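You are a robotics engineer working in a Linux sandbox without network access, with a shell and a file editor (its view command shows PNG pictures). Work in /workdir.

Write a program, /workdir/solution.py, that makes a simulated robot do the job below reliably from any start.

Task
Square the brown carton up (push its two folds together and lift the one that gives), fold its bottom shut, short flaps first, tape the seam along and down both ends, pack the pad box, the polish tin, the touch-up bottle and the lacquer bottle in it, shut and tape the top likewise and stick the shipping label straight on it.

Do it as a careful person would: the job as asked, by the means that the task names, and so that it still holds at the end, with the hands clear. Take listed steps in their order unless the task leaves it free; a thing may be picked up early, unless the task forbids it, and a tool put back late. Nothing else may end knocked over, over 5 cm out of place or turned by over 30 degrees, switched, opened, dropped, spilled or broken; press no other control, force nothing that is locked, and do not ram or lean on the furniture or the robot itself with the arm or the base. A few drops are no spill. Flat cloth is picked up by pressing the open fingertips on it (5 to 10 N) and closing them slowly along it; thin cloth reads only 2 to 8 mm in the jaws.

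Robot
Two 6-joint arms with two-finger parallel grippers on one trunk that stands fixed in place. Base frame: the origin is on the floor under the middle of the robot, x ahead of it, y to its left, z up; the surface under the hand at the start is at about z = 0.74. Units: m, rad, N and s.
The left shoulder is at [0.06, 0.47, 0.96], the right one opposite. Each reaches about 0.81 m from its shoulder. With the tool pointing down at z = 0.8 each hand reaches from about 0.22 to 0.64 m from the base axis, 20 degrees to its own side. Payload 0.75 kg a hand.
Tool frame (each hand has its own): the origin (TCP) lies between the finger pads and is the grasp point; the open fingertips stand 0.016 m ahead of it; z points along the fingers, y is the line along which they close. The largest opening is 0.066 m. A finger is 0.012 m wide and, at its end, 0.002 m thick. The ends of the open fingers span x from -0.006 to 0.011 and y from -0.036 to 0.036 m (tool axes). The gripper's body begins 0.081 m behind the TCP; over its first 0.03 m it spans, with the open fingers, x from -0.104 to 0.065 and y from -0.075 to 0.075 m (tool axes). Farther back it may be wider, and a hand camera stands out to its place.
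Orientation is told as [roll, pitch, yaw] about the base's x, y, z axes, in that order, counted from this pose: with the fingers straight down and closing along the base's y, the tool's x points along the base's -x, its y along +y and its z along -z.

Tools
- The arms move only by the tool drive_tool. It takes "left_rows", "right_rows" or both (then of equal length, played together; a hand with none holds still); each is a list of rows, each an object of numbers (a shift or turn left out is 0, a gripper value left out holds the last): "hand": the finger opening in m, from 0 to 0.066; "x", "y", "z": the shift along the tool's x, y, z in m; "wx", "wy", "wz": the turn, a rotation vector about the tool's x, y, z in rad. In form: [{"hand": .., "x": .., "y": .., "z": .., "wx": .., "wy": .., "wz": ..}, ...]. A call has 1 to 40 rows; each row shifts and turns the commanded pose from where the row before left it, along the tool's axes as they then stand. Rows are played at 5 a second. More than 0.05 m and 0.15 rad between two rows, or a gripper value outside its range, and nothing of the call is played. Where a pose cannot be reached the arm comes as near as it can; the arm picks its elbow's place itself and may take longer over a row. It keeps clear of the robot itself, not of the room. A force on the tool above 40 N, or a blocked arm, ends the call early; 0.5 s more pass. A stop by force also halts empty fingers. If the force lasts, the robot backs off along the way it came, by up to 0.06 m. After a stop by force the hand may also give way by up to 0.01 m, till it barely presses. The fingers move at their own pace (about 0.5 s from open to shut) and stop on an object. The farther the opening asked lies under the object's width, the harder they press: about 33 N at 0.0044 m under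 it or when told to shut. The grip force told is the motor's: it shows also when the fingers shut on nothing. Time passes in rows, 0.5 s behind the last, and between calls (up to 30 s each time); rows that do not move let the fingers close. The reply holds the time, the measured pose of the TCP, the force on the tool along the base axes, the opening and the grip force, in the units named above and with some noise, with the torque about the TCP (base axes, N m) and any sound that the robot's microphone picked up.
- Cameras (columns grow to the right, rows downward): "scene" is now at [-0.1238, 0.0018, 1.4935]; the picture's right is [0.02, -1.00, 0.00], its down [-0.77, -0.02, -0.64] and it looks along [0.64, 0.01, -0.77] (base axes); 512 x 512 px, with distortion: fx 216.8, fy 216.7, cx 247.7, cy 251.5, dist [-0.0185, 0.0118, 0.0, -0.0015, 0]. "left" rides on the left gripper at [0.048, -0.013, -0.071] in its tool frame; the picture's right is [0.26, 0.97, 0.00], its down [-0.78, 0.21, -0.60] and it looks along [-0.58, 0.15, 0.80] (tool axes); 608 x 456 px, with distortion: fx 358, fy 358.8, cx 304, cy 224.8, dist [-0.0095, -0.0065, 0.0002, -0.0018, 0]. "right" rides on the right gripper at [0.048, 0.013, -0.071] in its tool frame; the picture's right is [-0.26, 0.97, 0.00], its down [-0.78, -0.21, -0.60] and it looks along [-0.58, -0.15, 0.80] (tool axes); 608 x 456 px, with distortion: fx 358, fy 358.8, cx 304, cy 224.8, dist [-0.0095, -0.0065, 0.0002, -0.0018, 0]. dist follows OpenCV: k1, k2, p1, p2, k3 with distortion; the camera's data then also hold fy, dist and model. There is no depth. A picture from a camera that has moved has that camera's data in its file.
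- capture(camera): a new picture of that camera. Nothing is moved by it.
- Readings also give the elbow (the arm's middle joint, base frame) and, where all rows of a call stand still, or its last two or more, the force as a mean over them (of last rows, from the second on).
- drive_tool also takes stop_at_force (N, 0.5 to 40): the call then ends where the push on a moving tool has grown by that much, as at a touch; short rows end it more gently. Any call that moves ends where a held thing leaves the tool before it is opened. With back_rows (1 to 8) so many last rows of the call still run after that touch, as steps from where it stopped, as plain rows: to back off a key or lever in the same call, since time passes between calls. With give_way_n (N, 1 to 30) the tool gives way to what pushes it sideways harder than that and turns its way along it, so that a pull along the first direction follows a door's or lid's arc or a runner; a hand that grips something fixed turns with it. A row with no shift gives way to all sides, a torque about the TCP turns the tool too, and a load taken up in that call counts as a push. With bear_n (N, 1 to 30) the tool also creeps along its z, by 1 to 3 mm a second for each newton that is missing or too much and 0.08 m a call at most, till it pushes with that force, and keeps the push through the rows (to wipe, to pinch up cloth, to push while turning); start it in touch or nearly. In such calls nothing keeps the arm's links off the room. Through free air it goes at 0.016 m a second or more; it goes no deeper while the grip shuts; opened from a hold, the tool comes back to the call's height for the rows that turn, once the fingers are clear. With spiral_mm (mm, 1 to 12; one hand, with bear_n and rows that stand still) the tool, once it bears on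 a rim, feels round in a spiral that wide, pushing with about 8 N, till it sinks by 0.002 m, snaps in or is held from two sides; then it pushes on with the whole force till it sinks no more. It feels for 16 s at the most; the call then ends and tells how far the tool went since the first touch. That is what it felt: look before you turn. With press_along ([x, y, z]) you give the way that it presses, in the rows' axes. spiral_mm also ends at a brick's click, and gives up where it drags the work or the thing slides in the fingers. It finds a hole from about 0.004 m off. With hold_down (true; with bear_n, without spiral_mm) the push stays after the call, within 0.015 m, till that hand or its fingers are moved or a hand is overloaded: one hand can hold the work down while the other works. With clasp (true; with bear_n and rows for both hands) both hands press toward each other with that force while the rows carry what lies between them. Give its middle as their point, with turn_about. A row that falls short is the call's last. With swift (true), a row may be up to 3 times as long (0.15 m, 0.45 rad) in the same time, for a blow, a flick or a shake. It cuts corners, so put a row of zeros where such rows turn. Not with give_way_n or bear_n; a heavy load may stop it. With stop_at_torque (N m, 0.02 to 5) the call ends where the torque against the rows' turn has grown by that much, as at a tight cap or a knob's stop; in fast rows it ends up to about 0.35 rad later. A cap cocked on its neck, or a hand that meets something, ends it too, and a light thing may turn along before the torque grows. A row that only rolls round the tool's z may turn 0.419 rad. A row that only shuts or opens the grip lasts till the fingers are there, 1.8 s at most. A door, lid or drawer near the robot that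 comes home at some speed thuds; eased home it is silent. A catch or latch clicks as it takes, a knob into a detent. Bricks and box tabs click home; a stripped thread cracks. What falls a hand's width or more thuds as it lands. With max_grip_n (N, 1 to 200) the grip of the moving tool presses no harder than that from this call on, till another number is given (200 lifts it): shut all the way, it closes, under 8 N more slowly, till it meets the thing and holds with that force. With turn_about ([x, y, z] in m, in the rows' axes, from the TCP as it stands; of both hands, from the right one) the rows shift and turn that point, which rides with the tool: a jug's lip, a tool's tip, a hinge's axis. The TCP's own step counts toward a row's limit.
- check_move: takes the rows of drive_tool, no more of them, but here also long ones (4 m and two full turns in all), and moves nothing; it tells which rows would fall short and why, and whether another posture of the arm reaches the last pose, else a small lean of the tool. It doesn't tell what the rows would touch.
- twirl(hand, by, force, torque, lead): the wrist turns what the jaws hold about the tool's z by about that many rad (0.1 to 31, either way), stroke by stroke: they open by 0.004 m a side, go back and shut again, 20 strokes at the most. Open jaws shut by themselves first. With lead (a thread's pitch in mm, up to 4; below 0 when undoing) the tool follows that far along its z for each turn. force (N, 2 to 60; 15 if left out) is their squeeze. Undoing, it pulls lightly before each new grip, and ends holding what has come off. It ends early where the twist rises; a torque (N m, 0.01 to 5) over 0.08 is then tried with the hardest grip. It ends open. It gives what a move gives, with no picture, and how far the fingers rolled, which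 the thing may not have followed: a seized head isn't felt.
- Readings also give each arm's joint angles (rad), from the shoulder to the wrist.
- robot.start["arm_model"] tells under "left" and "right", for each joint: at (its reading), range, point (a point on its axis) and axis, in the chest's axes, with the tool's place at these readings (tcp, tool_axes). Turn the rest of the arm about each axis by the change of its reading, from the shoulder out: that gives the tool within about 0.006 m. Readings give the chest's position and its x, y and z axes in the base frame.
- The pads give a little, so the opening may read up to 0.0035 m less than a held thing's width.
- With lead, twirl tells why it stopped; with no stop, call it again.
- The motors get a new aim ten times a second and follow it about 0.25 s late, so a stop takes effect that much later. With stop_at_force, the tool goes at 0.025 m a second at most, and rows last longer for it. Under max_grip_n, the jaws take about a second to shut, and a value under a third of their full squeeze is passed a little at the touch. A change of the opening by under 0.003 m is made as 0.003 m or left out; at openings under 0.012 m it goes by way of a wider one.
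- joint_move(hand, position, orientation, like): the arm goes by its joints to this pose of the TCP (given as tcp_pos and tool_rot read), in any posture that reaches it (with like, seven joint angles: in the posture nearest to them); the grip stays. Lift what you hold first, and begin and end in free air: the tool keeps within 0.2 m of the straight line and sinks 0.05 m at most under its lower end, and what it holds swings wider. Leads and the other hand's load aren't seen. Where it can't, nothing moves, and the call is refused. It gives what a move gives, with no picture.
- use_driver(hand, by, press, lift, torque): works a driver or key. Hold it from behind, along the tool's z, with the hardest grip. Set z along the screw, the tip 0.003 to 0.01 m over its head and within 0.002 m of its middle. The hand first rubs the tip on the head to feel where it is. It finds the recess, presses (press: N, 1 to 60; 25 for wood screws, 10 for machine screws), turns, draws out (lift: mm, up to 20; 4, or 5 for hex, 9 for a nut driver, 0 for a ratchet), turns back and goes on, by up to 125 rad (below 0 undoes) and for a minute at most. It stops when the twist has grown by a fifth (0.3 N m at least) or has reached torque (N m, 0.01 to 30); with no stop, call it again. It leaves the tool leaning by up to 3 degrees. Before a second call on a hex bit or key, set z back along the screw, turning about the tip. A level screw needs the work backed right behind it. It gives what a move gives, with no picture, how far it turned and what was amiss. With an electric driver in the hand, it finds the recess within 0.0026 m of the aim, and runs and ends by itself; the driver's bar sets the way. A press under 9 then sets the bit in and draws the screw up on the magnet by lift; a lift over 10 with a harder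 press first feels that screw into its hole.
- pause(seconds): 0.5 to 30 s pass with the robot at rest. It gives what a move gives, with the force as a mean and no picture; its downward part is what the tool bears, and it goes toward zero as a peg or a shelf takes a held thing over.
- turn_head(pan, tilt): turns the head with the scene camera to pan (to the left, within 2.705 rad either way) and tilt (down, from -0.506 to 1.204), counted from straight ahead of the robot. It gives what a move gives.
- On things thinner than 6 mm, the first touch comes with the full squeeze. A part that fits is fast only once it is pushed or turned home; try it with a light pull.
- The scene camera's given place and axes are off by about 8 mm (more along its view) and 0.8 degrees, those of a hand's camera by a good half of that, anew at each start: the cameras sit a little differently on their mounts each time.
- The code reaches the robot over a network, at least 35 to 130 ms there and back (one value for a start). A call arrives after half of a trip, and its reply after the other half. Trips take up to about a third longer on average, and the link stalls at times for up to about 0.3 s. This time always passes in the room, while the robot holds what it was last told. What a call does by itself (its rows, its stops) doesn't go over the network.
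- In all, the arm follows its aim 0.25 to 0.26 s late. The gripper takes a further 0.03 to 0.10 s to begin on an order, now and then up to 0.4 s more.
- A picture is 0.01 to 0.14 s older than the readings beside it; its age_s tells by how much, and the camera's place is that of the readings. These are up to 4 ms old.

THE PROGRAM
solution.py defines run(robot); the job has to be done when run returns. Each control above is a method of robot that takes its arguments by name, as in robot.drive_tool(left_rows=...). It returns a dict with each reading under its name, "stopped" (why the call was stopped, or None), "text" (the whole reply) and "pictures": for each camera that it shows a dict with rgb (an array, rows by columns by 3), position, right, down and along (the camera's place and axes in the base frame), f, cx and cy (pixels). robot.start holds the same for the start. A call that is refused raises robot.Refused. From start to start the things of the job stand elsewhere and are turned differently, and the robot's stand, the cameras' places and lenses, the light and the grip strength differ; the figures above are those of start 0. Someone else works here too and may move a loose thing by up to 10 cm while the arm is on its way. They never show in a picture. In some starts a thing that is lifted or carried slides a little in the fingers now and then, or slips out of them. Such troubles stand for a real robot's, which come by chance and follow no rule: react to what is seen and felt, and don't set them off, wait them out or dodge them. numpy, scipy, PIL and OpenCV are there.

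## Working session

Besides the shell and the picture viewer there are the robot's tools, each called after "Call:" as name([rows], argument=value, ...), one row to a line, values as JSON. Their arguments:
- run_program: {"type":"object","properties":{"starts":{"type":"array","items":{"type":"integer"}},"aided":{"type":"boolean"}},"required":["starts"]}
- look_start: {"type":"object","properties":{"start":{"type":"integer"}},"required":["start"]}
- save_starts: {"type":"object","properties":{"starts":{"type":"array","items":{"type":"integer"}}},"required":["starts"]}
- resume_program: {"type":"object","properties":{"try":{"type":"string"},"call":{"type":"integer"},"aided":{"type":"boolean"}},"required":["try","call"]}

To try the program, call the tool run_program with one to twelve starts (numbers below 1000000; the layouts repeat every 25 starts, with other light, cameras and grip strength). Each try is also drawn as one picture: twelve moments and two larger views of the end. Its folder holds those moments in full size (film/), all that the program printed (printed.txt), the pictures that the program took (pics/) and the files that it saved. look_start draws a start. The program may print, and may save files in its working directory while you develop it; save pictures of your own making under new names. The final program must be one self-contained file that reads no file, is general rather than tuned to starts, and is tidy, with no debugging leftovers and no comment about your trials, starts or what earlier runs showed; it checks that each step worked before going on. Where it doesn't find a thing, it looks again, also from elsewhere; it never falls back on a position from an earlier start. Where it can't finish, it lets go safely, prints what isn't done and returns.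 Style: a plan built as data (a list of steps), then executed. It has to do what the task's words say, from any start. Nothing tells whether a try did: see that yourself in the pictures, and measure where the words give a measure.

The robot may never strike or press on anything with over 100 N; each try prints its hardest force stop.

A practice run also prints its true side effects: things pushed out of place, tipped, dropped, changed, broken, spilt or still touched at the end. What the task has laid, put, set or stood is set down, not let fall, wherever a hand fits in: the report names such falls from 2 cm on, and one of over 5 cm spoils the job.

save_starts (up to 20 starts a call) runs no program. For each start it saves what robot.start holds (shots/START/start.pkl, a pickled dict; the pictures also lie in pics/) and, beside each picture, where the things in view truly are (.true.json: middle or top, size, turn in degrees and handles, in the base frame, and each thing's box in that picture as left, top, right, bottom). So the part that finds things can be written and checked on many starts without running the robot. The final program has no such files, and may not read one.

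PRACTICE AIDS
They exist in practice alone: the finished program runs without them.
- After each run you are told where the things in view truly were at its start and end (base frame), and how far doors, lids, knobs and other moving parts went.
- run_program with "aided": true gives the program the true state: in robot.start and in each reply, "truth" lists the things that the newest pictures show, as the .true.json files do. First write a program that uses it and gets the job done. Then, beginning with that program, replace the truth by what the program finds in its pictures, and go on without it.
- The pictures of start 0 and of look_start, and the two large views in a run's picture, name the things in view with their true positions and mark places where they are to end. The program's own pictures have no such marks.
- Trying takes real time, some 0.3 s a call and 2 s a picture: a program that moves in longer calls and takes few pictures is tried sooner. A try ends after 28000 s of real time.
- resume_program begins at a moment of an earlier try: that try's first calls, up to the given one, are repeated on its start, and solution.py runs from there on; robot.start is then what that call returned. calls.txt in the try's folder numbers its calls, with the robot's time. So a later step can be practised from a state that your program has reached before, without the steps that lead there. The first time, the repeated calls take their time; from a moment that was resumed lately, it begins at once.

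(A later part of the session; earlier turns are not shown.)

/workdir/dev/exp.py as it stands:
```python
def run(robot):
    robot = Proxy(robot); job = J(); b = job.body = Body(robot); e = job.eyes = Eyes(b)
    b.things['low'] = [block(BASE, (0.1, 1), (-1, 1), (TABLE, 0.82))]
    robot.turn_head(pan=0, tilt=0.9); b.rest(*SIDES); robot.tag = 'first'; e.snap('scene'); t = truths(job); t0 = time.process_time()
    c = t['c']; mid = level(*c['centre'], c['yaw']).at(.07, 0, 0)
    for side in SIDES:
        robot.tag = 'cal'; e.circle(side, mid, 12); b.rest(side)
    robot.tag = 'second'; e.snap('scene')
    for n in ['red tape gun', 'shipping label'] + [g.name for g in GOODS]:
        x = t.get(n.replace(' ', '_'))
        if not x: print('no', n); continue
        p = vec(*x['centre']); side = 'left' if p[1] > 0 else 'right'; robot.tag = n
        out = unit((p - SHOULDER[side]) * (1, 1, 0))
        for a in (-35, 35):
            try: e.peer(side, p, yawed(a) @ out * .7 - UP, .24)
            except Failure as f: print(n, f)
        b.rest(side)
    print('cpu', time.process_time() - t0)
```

```bash
cd /workdir && ls -la . src dev && wc -l src/*.py dev/*.py && cat mk.sh
```

```text
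.:
total 124
drwxr-xr-x 10 agent agent  4096 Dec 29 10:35 .
drwxr-xr-x 22 root  root   4096 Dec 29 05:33 ..
drwxr-xr-x  2 agent agent  4096 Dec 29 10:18 __pycache__
-rwxr-xr-x  1 agent agent   146 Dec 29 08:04 build.sh
drwxr-xr-x  2 agent agent  4096 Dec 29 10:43 dev
-rwxr-xr-x  1 agent agent   182 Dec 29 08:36 mk.sh
drwxr-xr-x  2 agent agent  4096 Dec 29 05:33 pics
drwxr-xr-x 76 agent agent  4096 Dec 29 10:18 runs
drwxr-xr-x 27 agent agent  4096 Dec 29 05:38 shots
-rw-r--r--  1 agent agent 62809 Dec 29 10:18 solution.py
drwxr-xr-x  2 agent agent  4096 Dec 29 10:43 src
drwxr-xr-x  2 agent agent  4096 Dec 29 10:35 src_068
drwxr-xr-x  3 agent agent  4096 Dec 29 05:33 start0

dev:
total 112
drwxr-xr-x  2 agent agent 4096 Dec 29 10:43 .
drwxr-xr-x 10 agent agent 4096 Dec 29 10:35 ..
-rw-r--r--  1 agent agent 1095 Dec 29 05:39 base0.py
-rw-r--r--  1 agent agent 9920 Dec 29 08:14 box.py
-rw-r--r--  1 agent agent 4047 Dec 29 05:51 cal.py
-rw-r--r--  1 agent agent 2010 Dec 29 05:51 cal2.py
-rw-r--r--  1 agent agent 1280 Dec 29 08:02 col.py
-rw-r--r--  1 agent agent  835 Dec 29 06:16 crop.py
-rw-r--r--  1 agent agent 1601 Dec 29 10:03 dry.py
-rw-r--r--  1 agent agent 1000 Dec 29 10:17 exp.py
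-rw-r--r--  1 agent agent 6491 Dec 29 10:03 hook.py
-rw-r--r--  1 agent agent 2493 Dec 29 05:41 kin.py
-rw-r--r--  1 agent agent 1710 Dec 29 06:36 lay.py
-rw-r--r--  1 agent agent 1902 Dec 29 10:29 leaf.pkl
-rw-r--r--  1 agent agent  872 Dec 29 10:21 mont.py
-rw-r--r--  1 agent agent 3424 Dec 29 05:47 mot0.py
-rw-r--r--  1 agent agent 8114 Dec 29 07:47 mot1.py
-rw-r--r--  1 agent agent 1965 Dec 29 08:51 off.py
-rw-r--r--  1 agent agent  263 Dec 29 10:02 sc.py
-rw-r--r--  1 agent agent 4243 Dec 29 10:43 sim.py
-rw-r--r--  1 agent agent 1041 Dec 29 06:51 sq.py
-rw-r--r--  1 agent agent 2268 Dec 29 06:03 vis0.py
-rw-r--r--  1 agent agent 3873 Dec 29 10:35 vo.py

src:
total 124
drwxr-xr-x  2 agent agent  4096 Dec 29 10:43 .
drwxr-xr-x 10 agent agent  4096 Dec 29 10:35 ..
-rw-r--r--  1 agent agent  9607 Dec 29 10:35 a_base.py
-rw-r--r--  1 agent agent 14083 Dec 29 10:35 b_drive.py
-rw-r--r--  1 agent agent 18484 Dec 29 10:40 c_see.py
-rw-r--r--  1 agent agent 13208 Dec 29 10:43 c_things.py
-rw-r--r--  1 agent agent  6382 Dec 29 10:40 d_flat.py
-rw-r--r--  1 agent agent  8600 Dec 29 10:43 e_box.py
-rw-r--r--  1 agent agent  6797 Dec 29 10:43 f_tape.py
-rw-r--r--  1 agent agent  8332 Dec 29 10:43 g_goods.py
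-rw-r--r--  1 agent agent  5109 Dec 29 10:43 h_label.py
-rw-r--r--  1 agent agent  3360 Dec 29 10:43 i_plan.py
   272 src/a_base.py
   294 src/b_drive.py
   352 src/c_see.py
   265 src/c_things.py
   135 src/d_flat.py
   174 src/e_box.py
   142 src/f_tape.py
   178 src/g_goods.py
   105 src/h_label.py
    84 src/i_plan.py
    20 dev/base0.py
   118 dev/box.py
    60 dev/cal.py
    28 dev/cal2.py
    14 dev/col.py
    12 dev/crop.py
    33 dev/dry.py
    18 dev/exp.py
    99 dev/hook.py
    46 dev/kin.py
    27 dev/lay.py
    15 dev/mont.py
    63 dev/mot0.py
   146 dev/mot1.py
    30 dev/off.py
     4 dev/sc.py
    60 dev/sim.py
    13 dev/sq.py
    35 dev/vis0.py
    56 dev/vo.py
  2898 total
#!/bin/sh
cd /workdir
if [ "$1" = final ]; then cat src/*.py > solution.py; else cat src/*.py dev/hook.py dev/exp.py > solution.py; fi
python -m py_compile solution.py && echo built
```

```bash
cd /workdir && cat src/a_base.py src/b_drive.py
```

```text
"""Makes up a flat carton, tapes it, packs it and labels it, with two arms and three cameras.

Lengths are in metres and forces in newtons. Joint angles are in radians, all other angles in degrees.
"""
import itertools
import math
from collections import namedtuple

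import cv2
import numpy as np
from scipy.optimize import least_squares
from scipy.spatial.transform import Rotation

SIDES = ('left', 'right')
OTHER = {'left': 'right', 'right': 'left'}
INWARD = {'left': -1.0, 'right': 1.0}       # the way along y from each arm to the robot's middle
TABLE, DECK = 0.74, 0.83                    # the heights of the table and of the robot's deck
WIDE = 0.066                                # the fingers' largest opening
ZERO = np.zeros(3)
UP = np.array([0.0, 0.0, 1.0])


class Failure(Exception):
    """A step did not do what it was meant to."""


class Stopped(Failure):
    """The robot ended a move early."""


def require(condition, complaint):
    if not condition:
        raise Failure(complaint)


# ---------------------------------------------------------------- geometry

def vec(*values):
    return np.array(values, float)


def norm(v):
    return float(np.linalg.norm(v))


def unit(v):
    return np.asarray(v, float) / norm(v)


def sin(degrees):
    return math.sin(math.radians(degrees))


def cos(degrees):
    return math.cos(math.radians(degrees))


def heading(azimuth):
    return vec(cos(azimuth), sin(azimuth), 0)


def azimuth_of(v):
    return math.degrees(math.atan2(v[1], v[0]))


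def wrap(degrees, period=360):
    return (degrees + period / 2) % period - period / 2


def rot_y(radians):
    c, s = math.cos(radians), math.sin(radians)
    return np.array([[c, 0, s], [0, 1, 0], [-s, 0, c]])


def rot_z(radians):
    c, s = math.cos(radians), math.sin(radians)
    return np.array([[c, -s, 0], [s, c, 0], [0, 0, 1]])


def yawed(degrees):
    return rot_z(math.radians(degrees))


def turn(rotation_vector):
    return cv2.Rodrigues(np.asarray(rotation_vector, float))[0]


def turn_about(axis, degrees):
    return turn(unit(axis) * math.radians(degrees))


def turn_between(first, second):
    """The rotation vector from one set of axes to another, in the first."""
    return Rotation.from_matrix(first.T @ second).as_rotvec()


def axes_from(z, x):
    z = unit(z)
    x = unit(x - z * np.dot(x, z))
    return np.c_[x, np.cross(z, x), z]


def leaning(toward, lean):
    """Tool axes with the fingers down and pointing `lean` degrees toward a level direction.

    The bulky side of the hand (its -x) faces that direction too.
    """
    return axes_from(toward * sin(lean) - UP * cos(lean), -toward * cos(lean) - UP * sin(lean))


class Frame(namedtuple('Frame', 'p R')):
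    """A place and three axes."""

    def at(self, *local):
        return self.p + self.R @ vec(*local)

    def place(self, points):
        return self.p + np.asarray(points, float) @ self.R.T

    def local(self, points):
        return (np.asarray(points, float) - self.p) @ self.R

    def __mul__(self, other):
        return Frame(self.place(other.p), self.R @ other.R)

    @property
    def inverse(self):
        return Frame(self.local(ZERO), self.R.T)

    @property
    def yaw(self):
        return azimuth_of(self.R[:, 0])


def level(x, y, z, yaw):
    return Frame(vec(x, y, z), yawed(yaw))


Block = namedtuple('Block', 'frame half')


def block(frame, xs, ys, zs):
    """The block that spans these ranges along a frame's axes."""
    span = np.array([xs, ys, zs], float)
    return Block(Frame(frame.place(span.mean(1)), frame.R), np.abs(span[:, 1] - span[:, 0]) / 2)


# ---------------------------------------------------------------- the arms' build

BASE = Frame(ZERO, np.eye(3))
HAND_DOWN = np.diag([-1.0, 1.0, -1.0])
SHOULDER = {'left': vec(0.06, 0.47, 0.96), 'right': vec(0.06, -0.47, 0.96)}
UPPER_ARM, ELBOW_OFFSET, FOREARM, HAND = math.hypot(0.3, 0.06), math.atan2(0.06, 0.3), 0.3, 0.1997
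JOINT_LOW = vec(-3.054, -1.815, 0.3, -3.054, -1.8326, -3.054)     # the elbow is kept a little bent
JOINT_HIGH = vec(3.054, 1.2217, 3.1067, 3.054, 2.199, 3.054)
TIP = 0.016                                                     # the fingertips, ahead of the TCP
TIP_BACK, TIP_MIDDLE, TIP_FRONT = -0.005, 0.001, 0.008          # and their span along the tool's x

# How far a joint stays behind its aim: by friction, under the arm's weight, and under a torque.
FRICTION = vec(0.0022, 0.003, 0.006, 0.0035, 0.004, 0.0025)
FRICTION_BY_LOAD = vec(0, 0.0017, 0, 0, 0, 0)
SAG = vec(0, 0.0031, 0.0026, 0.011, 0, 0)
STIFFNESS = vec(70, 420, 360, 60, 70, 12)

Posture = namedtuple('Posture', 'tool elbow wrist pivots axes')


def posture(side, q):
    sign, shoulder = INWARD[side], SHOULDER[side]
    base = rot_z(sign * q[0])
    elbow = shoulder + base @ rot_y(q[1] + ELBOW_OFFSET)[:, 2] * UPPER_ARM
    forearm = base @ rot_y(q[1] + q[2]) @ rot_z(sign * q[3])
    wrist = elbow + forearm[:, 2] * FOREARM
    R = forearm @ rot_y(q[4]) @ rot_z(sign * q[5])
    axes = np.array([sign * UP, base[:, 1], base[:, 1], sign * forearm[:, 2], forearm[:, 1], sign * R[:, 2]])
    pivots = np.array([shoulder, shoulder, elbow, wrist, wrist, wrist])
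    return Posture(Frame(wrist + R[:, 2] * HAND, R), elbow, wrist, pivots, axes)


def joint_choices(side, tool):
    """The joint angles that put the tool there: with the wrist bent either way, or none if it is too far."""
    sign = INWARD[side]
    reach = tool.p - tool.R[:, 2] * HAND - SHOULDER[side]
    bend = (reach @ reach - UPPER_ARM ** 2 - FOREARM ** 2) / (2 * UPPER_ARM * FOREARM)
    if abs(bend) > 1:
        return []
    bend = math.acos(bend)
    swing = math.atan2(reach[1], reach[0])
    slope = math.atan2(math.hypot(*reach[:2]), reach[2])
    slope -= math.atan2(FOREARM * math.sin(bend), UPPER_ARM + FOREARM * math.cos(bend))
    M = (rot_z(swing) @ rot_y(slope + bend)).T @ tool.R
    arm = sign * swing, slope - ELBOW_OFFSET, bend + ELBOW_OFFSET
    return [vec(*arm, sign * math.atan2(way * M[1, 2], way * M[0, 2]), way * math.acos(np.clip(M[2, 2], -1, 1)),
                sign * math.atan2(way * M[2, 1], -way * M[2, 0])) for way in (1, -1)]


def joints_near(side, tool, q):
    return min(joint_choices(side, tool), key=lambda choice: np.abs(choice - q).max(), default=None)


def leeway(q):
    """How far the joints are from their ends; below zero where they cannot be set so."""
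    return -1.0 if q is None else float(min((q - JOINT_LOW).min(), (JOINT_HIGH - q).min()))


def trace(side, tools, q):
    """The joint angles for a run of tool poses, going on from q; None where the arm cannot follow."""
    track = []
    for tool in tools:
        before, q = q, joints_near(side, tool, q)
        if leeway(q) <= 0 or np.abs(q - before).max() > 1.2:
            return None
        track.append(q)
    return track


def best_start(side, tools):
    """The joint angles to begin a run of tool poses with, and the least leeway that the run then has."""
    best, best_score, best_leeway = None, -math.inf, -1.0
    for q in joint_choices(side, tools[0]):
        track = trace(side, tools, q)
        if track:
            least = min(map(leeway, track))
            score = min(least, 0.25) - 0.02 * abs(q[3])
            if score > best_score:
                best, best_score, best_leeway = q, score, least
    return best, best_leeway


def joint_torques(arm_posture, point, force):
    return (np.cross(point - arm_posture.pivots, force) * arm_posture.axes).sum(1)


def weight_torques(arm_posture):
    tool, elbow, wrist, pivots, _ = arm_posture
    links = ((0.8, pivots[0] + (elbow - pivots[0]) * 0.68), (0.32, elbow + (wrist - elbow) * 0.35),
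             (0.41, elbow + (wrist - elbow) * 0.8), (0.12, tool.at(0, 0, -0.155)), (0.6, tool.at(-0.015, 0, -0.095)))
    return sum(joint_torques(arm_posture, middle, -9.81 * mass * UP) * (np.arange(6) <= last)
               for last, (mass, middle) in enumerate(links, 1))


def hand_balls(opening):
    """Balls (x, y, z, radius, in tool axes) that fill out the fingers, the gripper and its cameras."""
    finger = ((0.001, 0.002, 0.008, 0.008), (0.003, 0.005, -0.01, 0.012),
              (0.003, 0.01, -0.035, 0.018), (-0.002, 0.014, -0.065, 0.026))
    balls = [(x, way * (opening / 2 + y), z, radius) for way in (-1, 1) for x, y, z, radius in finger]
    balls += [(0, y, -0.099, 0.026) for y in (-0.056, -0.019, 0.019, 0.056)]
    balls += [(0.046, 0, -0.08, 0.026), (-0.08, 0, -0.106, 0.033), (-0.045, 0, -0.135, 0.03),
              (0, 0, -0.135, 0.04), (0, 0, -0.17, 0.038), (0, 0, -0.2, 0.042)]
    return np.array(balls)


def arm_balls(side, q, on_hand):
    """The balls of a whole arm in the base frame; `on_hand` are those that ride with the tool."""
    tool, elbow, wrist, _, _ = posture(side, q)
    shares = np.linspace(0.16, 1, 6)[:, None]
    links = np.r_[wrist + (elbow - wrist) * shares, elbow + (SHOULDER[side] - elbow) * shares[:3]]
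    return np.r_[np.c_[tool.place(on_hand[:, :3]), on_hand[:, 3]], np.c_[links, np.full(len(links), 0.045)]]


def gaps_to_blocks(balls, blocks):
    """For each block, how far the nearest ball is from it."""
    middles, axes, halves = (np.array(part) for part in zip(*((b.frame.p, b.frame.R, b.half) for b in blocks)))
    over = np.abs((balls[None, :, :3] - middles[:, None]) @ axes) - halves[:, None]
    return (np.linalg.norm(np.maximum(over, 0), axis=2) + np.minimum(over.max(2), 0) - balls[:, 3]).min(1)


def gap_between(first, second):
    apart = np.linalg.norm(first[:, None, :3] - second[None, :, :3], axis=2)
    return (apart - first[:, None, 3] - second[None, :, 3]).min()


# ---------------------------------------------------------------- moving the arms

# Where the tool is to be, how its fingers stand (None: as they are) and what it is to push with.
Way = namedtuple('Way', 'p R opening force', defaults=(None, ZERO))

# What a hand holds: the balls that fill it out, its mass and middle, and the point that it works with.
Load = namedtuple('Load', 'balls mass middle point', defaults=(0.0, ZERO, ZERO))
EMPTY = Load(np.zeros((0, 4)))

FIXTURES = [block(BASE, (0, 2), (-2, 2), (TABLE - 0.1, TABLE)),         # the table
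            block(BASE, (-0.4, 0.19), (-0.62, 0.62), (0.79, DECK)),     # the robot's deck
            block(BASE, (-0.1, 0.16), (0.37, 0.57), (DECK, 0.92)),      # the arms' feet
            block(BASE, (-0.1, 0.16), (-0.57, -0.37), (DECK, 0.92)),
            block(BASE, (-0.3, -0.06), (-0.08, 0.08), (DECK, 1.6))]     # the head's post
CLEARANCE = 0.025


def fingertips_at(point, R, corner=TIP_MIDDLE, opening=None, force=ZERO):
    return Way(point - R @ vec(corner, 0, TIP), R, opening, force)


def raised(way, height):
    return way._replace(p=way.p + UP * height)


def rows_between(first, second, step):
    """How many rows the move from one way to another takes."""
    return max(norm(second.p - first.p) / step, norm(turn_between(first.R, second.R)) / min(0.12, 8 * step))


def ways_through(side, pose, keys):
    return [pose(side, *key) for a, b in zip(keys, keys[1:]) for key in np.linspace(a, b, 13)]


class Arm:
    """One arm: where it is meant to be, and the aim that gets its soft, misread joints there."""

    def __init__(self, side, reply):
        self.side = side
        self.offset = np.zeros(6)       # true joint angles less those read
        self.load = EMPTY
        self.opening = WIDE
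        self.restart(reply)

    def restart(self, reply):
        """Takes the arm as it stands; its aim is no longer known exactly."""
        self.aim = self.read_tool(reply)
        self.q = self.true_joints(reply)
        self.slack = np.zeros(6)        # which way each joint last moved
        self.trim = np.zeros(6)
        self.force = ZERO
        self.aim_known = False

    def read_tool(self, reply):
        R = Rotation.from_euler('xyz', reply[self.side + '_tool_rot']).as_matrix() @ HAND_DOWN
        return Frame(vec(*reply[self.side + '_tcp_pos']), R)

    def read_joints(self, reply):
        rough = np.delete(vec(*reply[self.side + '_joint angles']), 2)
        fine = joints_near(self.side, self.read_tool(reply), rough)
        return fine if fine is not None and np.abs(fine - rough).max() < 0.05 else rough

    def true_joints(self, reply):
        return self.read_joints(reply) + self.offset

    @property
    def way(self):
        return Way(*posture(self.side, self.q).tool)

    def balls(self, q=None, opening=None):
        on_hand = np.r_[hand_balls(self.opening if opening is None else opening), self.load.balls]
        return arm_balls(self.side, self.q if q is None else q, on_hand)

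    def advance(self, q, force):
        """Goes on to the next joint angles and returns the aim for them."""
        now = posture(self.side, q)
        weight = weight_torques(now)
        friction = FRICTION + FRICTION_BY_LOAD * np.abs(weight)
        self.slack = np.clip(self.slack + 2 * (q - self.q) / friction, -1, 1)
        self.q, self.force = q, force
        torque = joint_torques(now, now.tool.place(self.load.point), force)
        torque += joint_torques(now, now.tool.place(self.load.middle), 9.81 * self.load.mass * UP)
        lead = self.slack * friction - SAG * weight + torque / STIFFNESS + self.trim
        self.aim = posture(self.side, q - self.offset + lead).tool
        return self.aim


class Body:
    """Both arms, moved in true coordinates and round the things on the table."""

    def __init__(self, robot):
        self.robot = robot
        self.reply = robot.start
        self.arms = {side: Arm(side, self.reply) for side in SIDES}
        self.things = {}                # name: the blocks that it takes up
        self.sounds = []
        self.random = np.random.default_rng(0)

    # readings

    def tool(self, side):
        return posture(side, self.arms[side].true_joints(self.reply)).tool

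    def miss(self, side):
        """From where the tool is meant to be to where it is."""
        return self.tool(side).p - self.arms[side].way.p

    def opening(self, side):
        return self.reply[side + '_opening']

    def take(self, reply):
        self.reply = reply
        for line in reply['text'].splitlines():
            if line.startswith('heard:'):
                self.sounds += [sound.strip() for sound in line[6:].split(',')]
        if reply['stopped'] or 'out of reach' in reply['text']:
            for arm in self.arms.values():
                arm.restart(reply)
            raise Stopped(reply['stopped'] or 'a hand fell short')

    # moves that are given row by row

    def play(self, tracks, **options):
        """Plays, for each side, a list of (joint angles, opening, force)."""
        length = max(len(track) for track in tracks.values())
        rows = {side: [] for side in tracks}
        for i in range(length):
            steps = {}
            for side, track in tracks.items():
                arm, (q, opening, force) = self.arms[side], track[min(i, len(track) - 1)]
                before = arm.aim
                after = arm.advance(q, force)
                steps[side] = before.R, after.p - before.p, turn_between(before.R, after.R), opening
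            parts = 1 + int(max(max(norm(shift) / 0.048, norm(spin) / 0.145) for _, shift, spin, _ in steps.values()))
            for side, (R, shift, spin, opening) in steps.items():
                for part in range(parts):
                    values = np.r_[shift @ R @ turn(spin * part / parts), spin] / parts
                    rows[side].append(dict(zip(('x', 'y', 'z', 'wx', 'wy', 'wz'), values.tolist())))
                    if opening is not None:
                        rows[side][-1]['hand'] = self.arms[side].opening = float(opening)
        for first in range(0, len(rows[side]), 40):
            self.take(self.robot.drive_tool(**{s + '_rows': r[first:first + 40] for s, r in rows.items()}, **options))

    def follow(self, ways, **options):
        """Plays, for each side, a list of ways, one a row."""
        tracks = {}
        for side, track in ways.items():
            joints = trace(side, track, self.arms[side].q)
            require(joints, f'the {side} hand cannot reach')
            tracks[side] = [(q, way.opening, way.force) for q, way in zip(joints, track)]
        self.play(tracks, **options)

    def sweep(self, sides, pose, keys, step=0.008):
        """Moves through `pose(side, *key)` as its numbers run evenly from key to key."""
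        keys = [vec(*key) for key in keys]
        between, joints = [], {side: [self.arms[side].q] for side in sides}
        for first, last in zip(keys, keys[1:]):
            count = 1
            for side in sides:
                ways = [pose(side, *key) for key in np.linspace(first, last, 13)]
                joints[side] = trace(side, ways, joints[side][-1])
                require(joints[side], f'the {side} hand cannot reach')
                count = max(count, sum(rows_between(a, b, step) for a, b in zip(ways, ways[1:])),
                            norm(ways[-1].force - ways[0].force) / 2.5,
                            12 * np.abs(np.diff(joints[side], axis=0)).max() / 0.2)
            between += list(np.linspace(first, last, math.ceil(count - 0.01) + 1)[1:])
        self.follow({side: [pose(side, *key) for key in between] for side in sides})

    def glide(self, goals, step=0.02, **options):
        """Moves each side's tool in a straight line to its way."""
        starts = {side: self.arms[side].way._replace(force=self.arms[side].force) for side in goals}
        count = max(max(rows_between(starts[s], goals[s], step), norm(goals[s].force - starts[s].force) / 4, 1)
                    for s in goals)
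        shares = np.linspace(0, 1, math.ceil(count - 0.01) + 1)[1:]
        self.follow({side: [Way(a.p + (b.p - a.p) * k, a.R @ turn(turn_between(a.R, b.R) * k), b.opening,
                                a.force + (b.force - a.force) * k) for k in shares]
                     for side, a, b in ((s, starts[s], goals[s]) for s in goals)}, **options)

    def shift(self, side, by, step=0.02):
        way = self.arms[side].way
        self.glide({side: way._replace(p=way.p + by)}, step)

    def grip(self, side, opening, **options):
        arm = self.arms[side]
        self.play({side: [(arm.q, opening, arm.force)] * 4}, **options)

    def wait(self, seconds):
        self.take(self.robot.pause(seconds=seconds))

    def settle(self, *sides):
        """Works off what the joints still lack; for hands in free air."""
        for _ in range(2):
            tracks = {}
            for side in sides:
                arm = self.arms[side]
                lack = arm.q - arm.true_joints(self.reply)
                if norm(self.miss(side)) > 0.0012 or np.abs(lack).max() > 0.012:
                    arm.trim = np.clip(arm.trim + lack, -0.02, 0.02)
                    arm.slack = np.where(np.abs(lack) > 0.002, np.sign(lack), arm.slack)
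                    tracks[side] = [(arm.q, None, arm.force)] * 2
            if not tracks:
                return
            self.play(tracks)

    # moves through free air

    def blocks(self, ignore=()):
        return FIXTURES + [b for name, blocks in self.things.items() if name not in ignore for b in blocks]

    def room(self, side, q, opening=None, ignore=()):
        """The gaps from an arm, set so, to all blocks and to the other arm."""
        balls = self.arms[side].balls(q, opening)
        return np.r_[gaps_to_blocks(balls, self.blocks(ignore)), gap_between(balls, self.arms[OTHER[side]].balls())]

    def route(self, side, goal, opening):
        """Joint angles to pass through on a free way to `goal`."""
        start = self.arms[side].q
        ends = [(self.room(side, q, opening), posture(side, q).tool.p) for q in (start, goal)]

        def is_free(a, b):
            for q in np.linspace(a, b, 3 + int(np.abs(b - a).max() / 0.04))[1:-1]:
                place = posture(side, q).tool.p
                needed = np.minimum(*(gaps + 0.15 * norm(place - end) for gaps, end in ends)) - 0.004
                if (self.room(side, q, opening) < np.minimum(needed, CLEARANCE)).any():
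                    return False
            return True

        def nearby(q, spread):
            tool = posture(side, q).tool
            moved = tool.p + UP * self.random.uniform(0, 0.2) - tool.R[:, 2] * self.random.uniform(0, 0.06)
            found = joints_near(side, Frame(moved + self.random.normal(0, spread, 3), tool.R), q)
            usable = leeway(found) > 0.03 and np.abs(found - q).max() < 1.5
            return found if usable else np.clip(q + self.random.normal(0, 4 * spread, 6), JOINT_LOW, JOINT_HIGH)

        if is_free(start, goal):
            return [goal]
        for spread in np.linspace(0.005, 0.15, 400):
            path = [start, nearby(start, spread), nearby((start + goal) / 2, spread), nearby(goal, spread), goal]
            if all(is_free(a, b) for a, b in zip(path, path[1:])):
                for i in (2, 1, 1):
                    if i + 1 < len(path) and is_free(path[i - 1], path[i + 1]):
                        del path[i]
                return path[1:]
        raise Failure(f'no free way for the {side} arm')

    def anchor(self, side):
        """Gives the arm an aim in absolute terms, so that rows count from a known pose again."""
        arm = self.arms[side]
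        arm.trim = np.zeros(6)
        aim = arm.advance(arm.q, ZERO)
        orientation = Rotation.from_matrix(aim.R @ HAND_DOWN).as_euler('xyz')
        self.take(self.robot.joint_move(hand=side, position=aim.p.tolist(), orientation=orientation.tolist(),
                                        like=np.insert(arm.q - arm.offset, 2, 0).tolist()))
        arm.aim_known = True

    def track_to(self, side, ways, step):
        arm, way = self.arms[side], ways[0]
        goal, _ = best_start(side, ways)
        require(goal is not None, f'the {side} hand cannot reach')
        path = [arm.q] + self.route(side, goal, max(arm.opening, way.opening or 0))
        track = []
        for a, b in zip(path, path[1:]):
            tools = [posture(side, q).tool for q in np.linspace(a, b, 11)]
            count = max(10 * max(rows_between(u, v, step) for u, v in zip(tools, tools[1:])), np.abs(b - a).max() / 0.15)
            track += [(q, way.opening, ZERO) for q in np.linspace(a, b, 2 + int(count))[1:]]
        return track

    def travel(self, goals, step=0.035):
        """Takes each side's tool through free air to the first of its ways, in a posture that suits them all."""
        for side in goals:
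            if not self.arms[side].aim_known:
                self.anchor(side)
            self.arms[side].trim = np.zeros(6)
        tracks = {side: self.track_to(side, ways, step) for side, ways in goals.items()}
        if len(tracks) == 2:
            pairs = ([self.arms[s].balls(t[min(i, len(t) - 1)][0], WIDE) for s, t in tracks.items()]
                     for i in range(max(map(len, tracks.values()))))
            gaps = [gap_between(*pair) for pair in pairs]
            if min(gaps) < min(CLEARANCE, gaps[0] - 0.004, gaps[-1] - 0.004):
                for side, ways in goals.items():
                    self.travel({side: ways}, step)
                return
        self.play(tracks)

    def approach(self, sides, pose, *runs):
        """Travels to where these runs of keys begin."""
        keys = [key for run in runs for key in run]
        self.travel({side: ways_through(side, pose, keys) for side in sides})

    def rest(self, *sides):
        """Takes hands up and to their own side, out of the other's and the head's way."""
        self.travel({side: [Way(vec(0.3, -0.42 * INWARD[side], 1.06), HAND_DOWN)] for side in sides})
```

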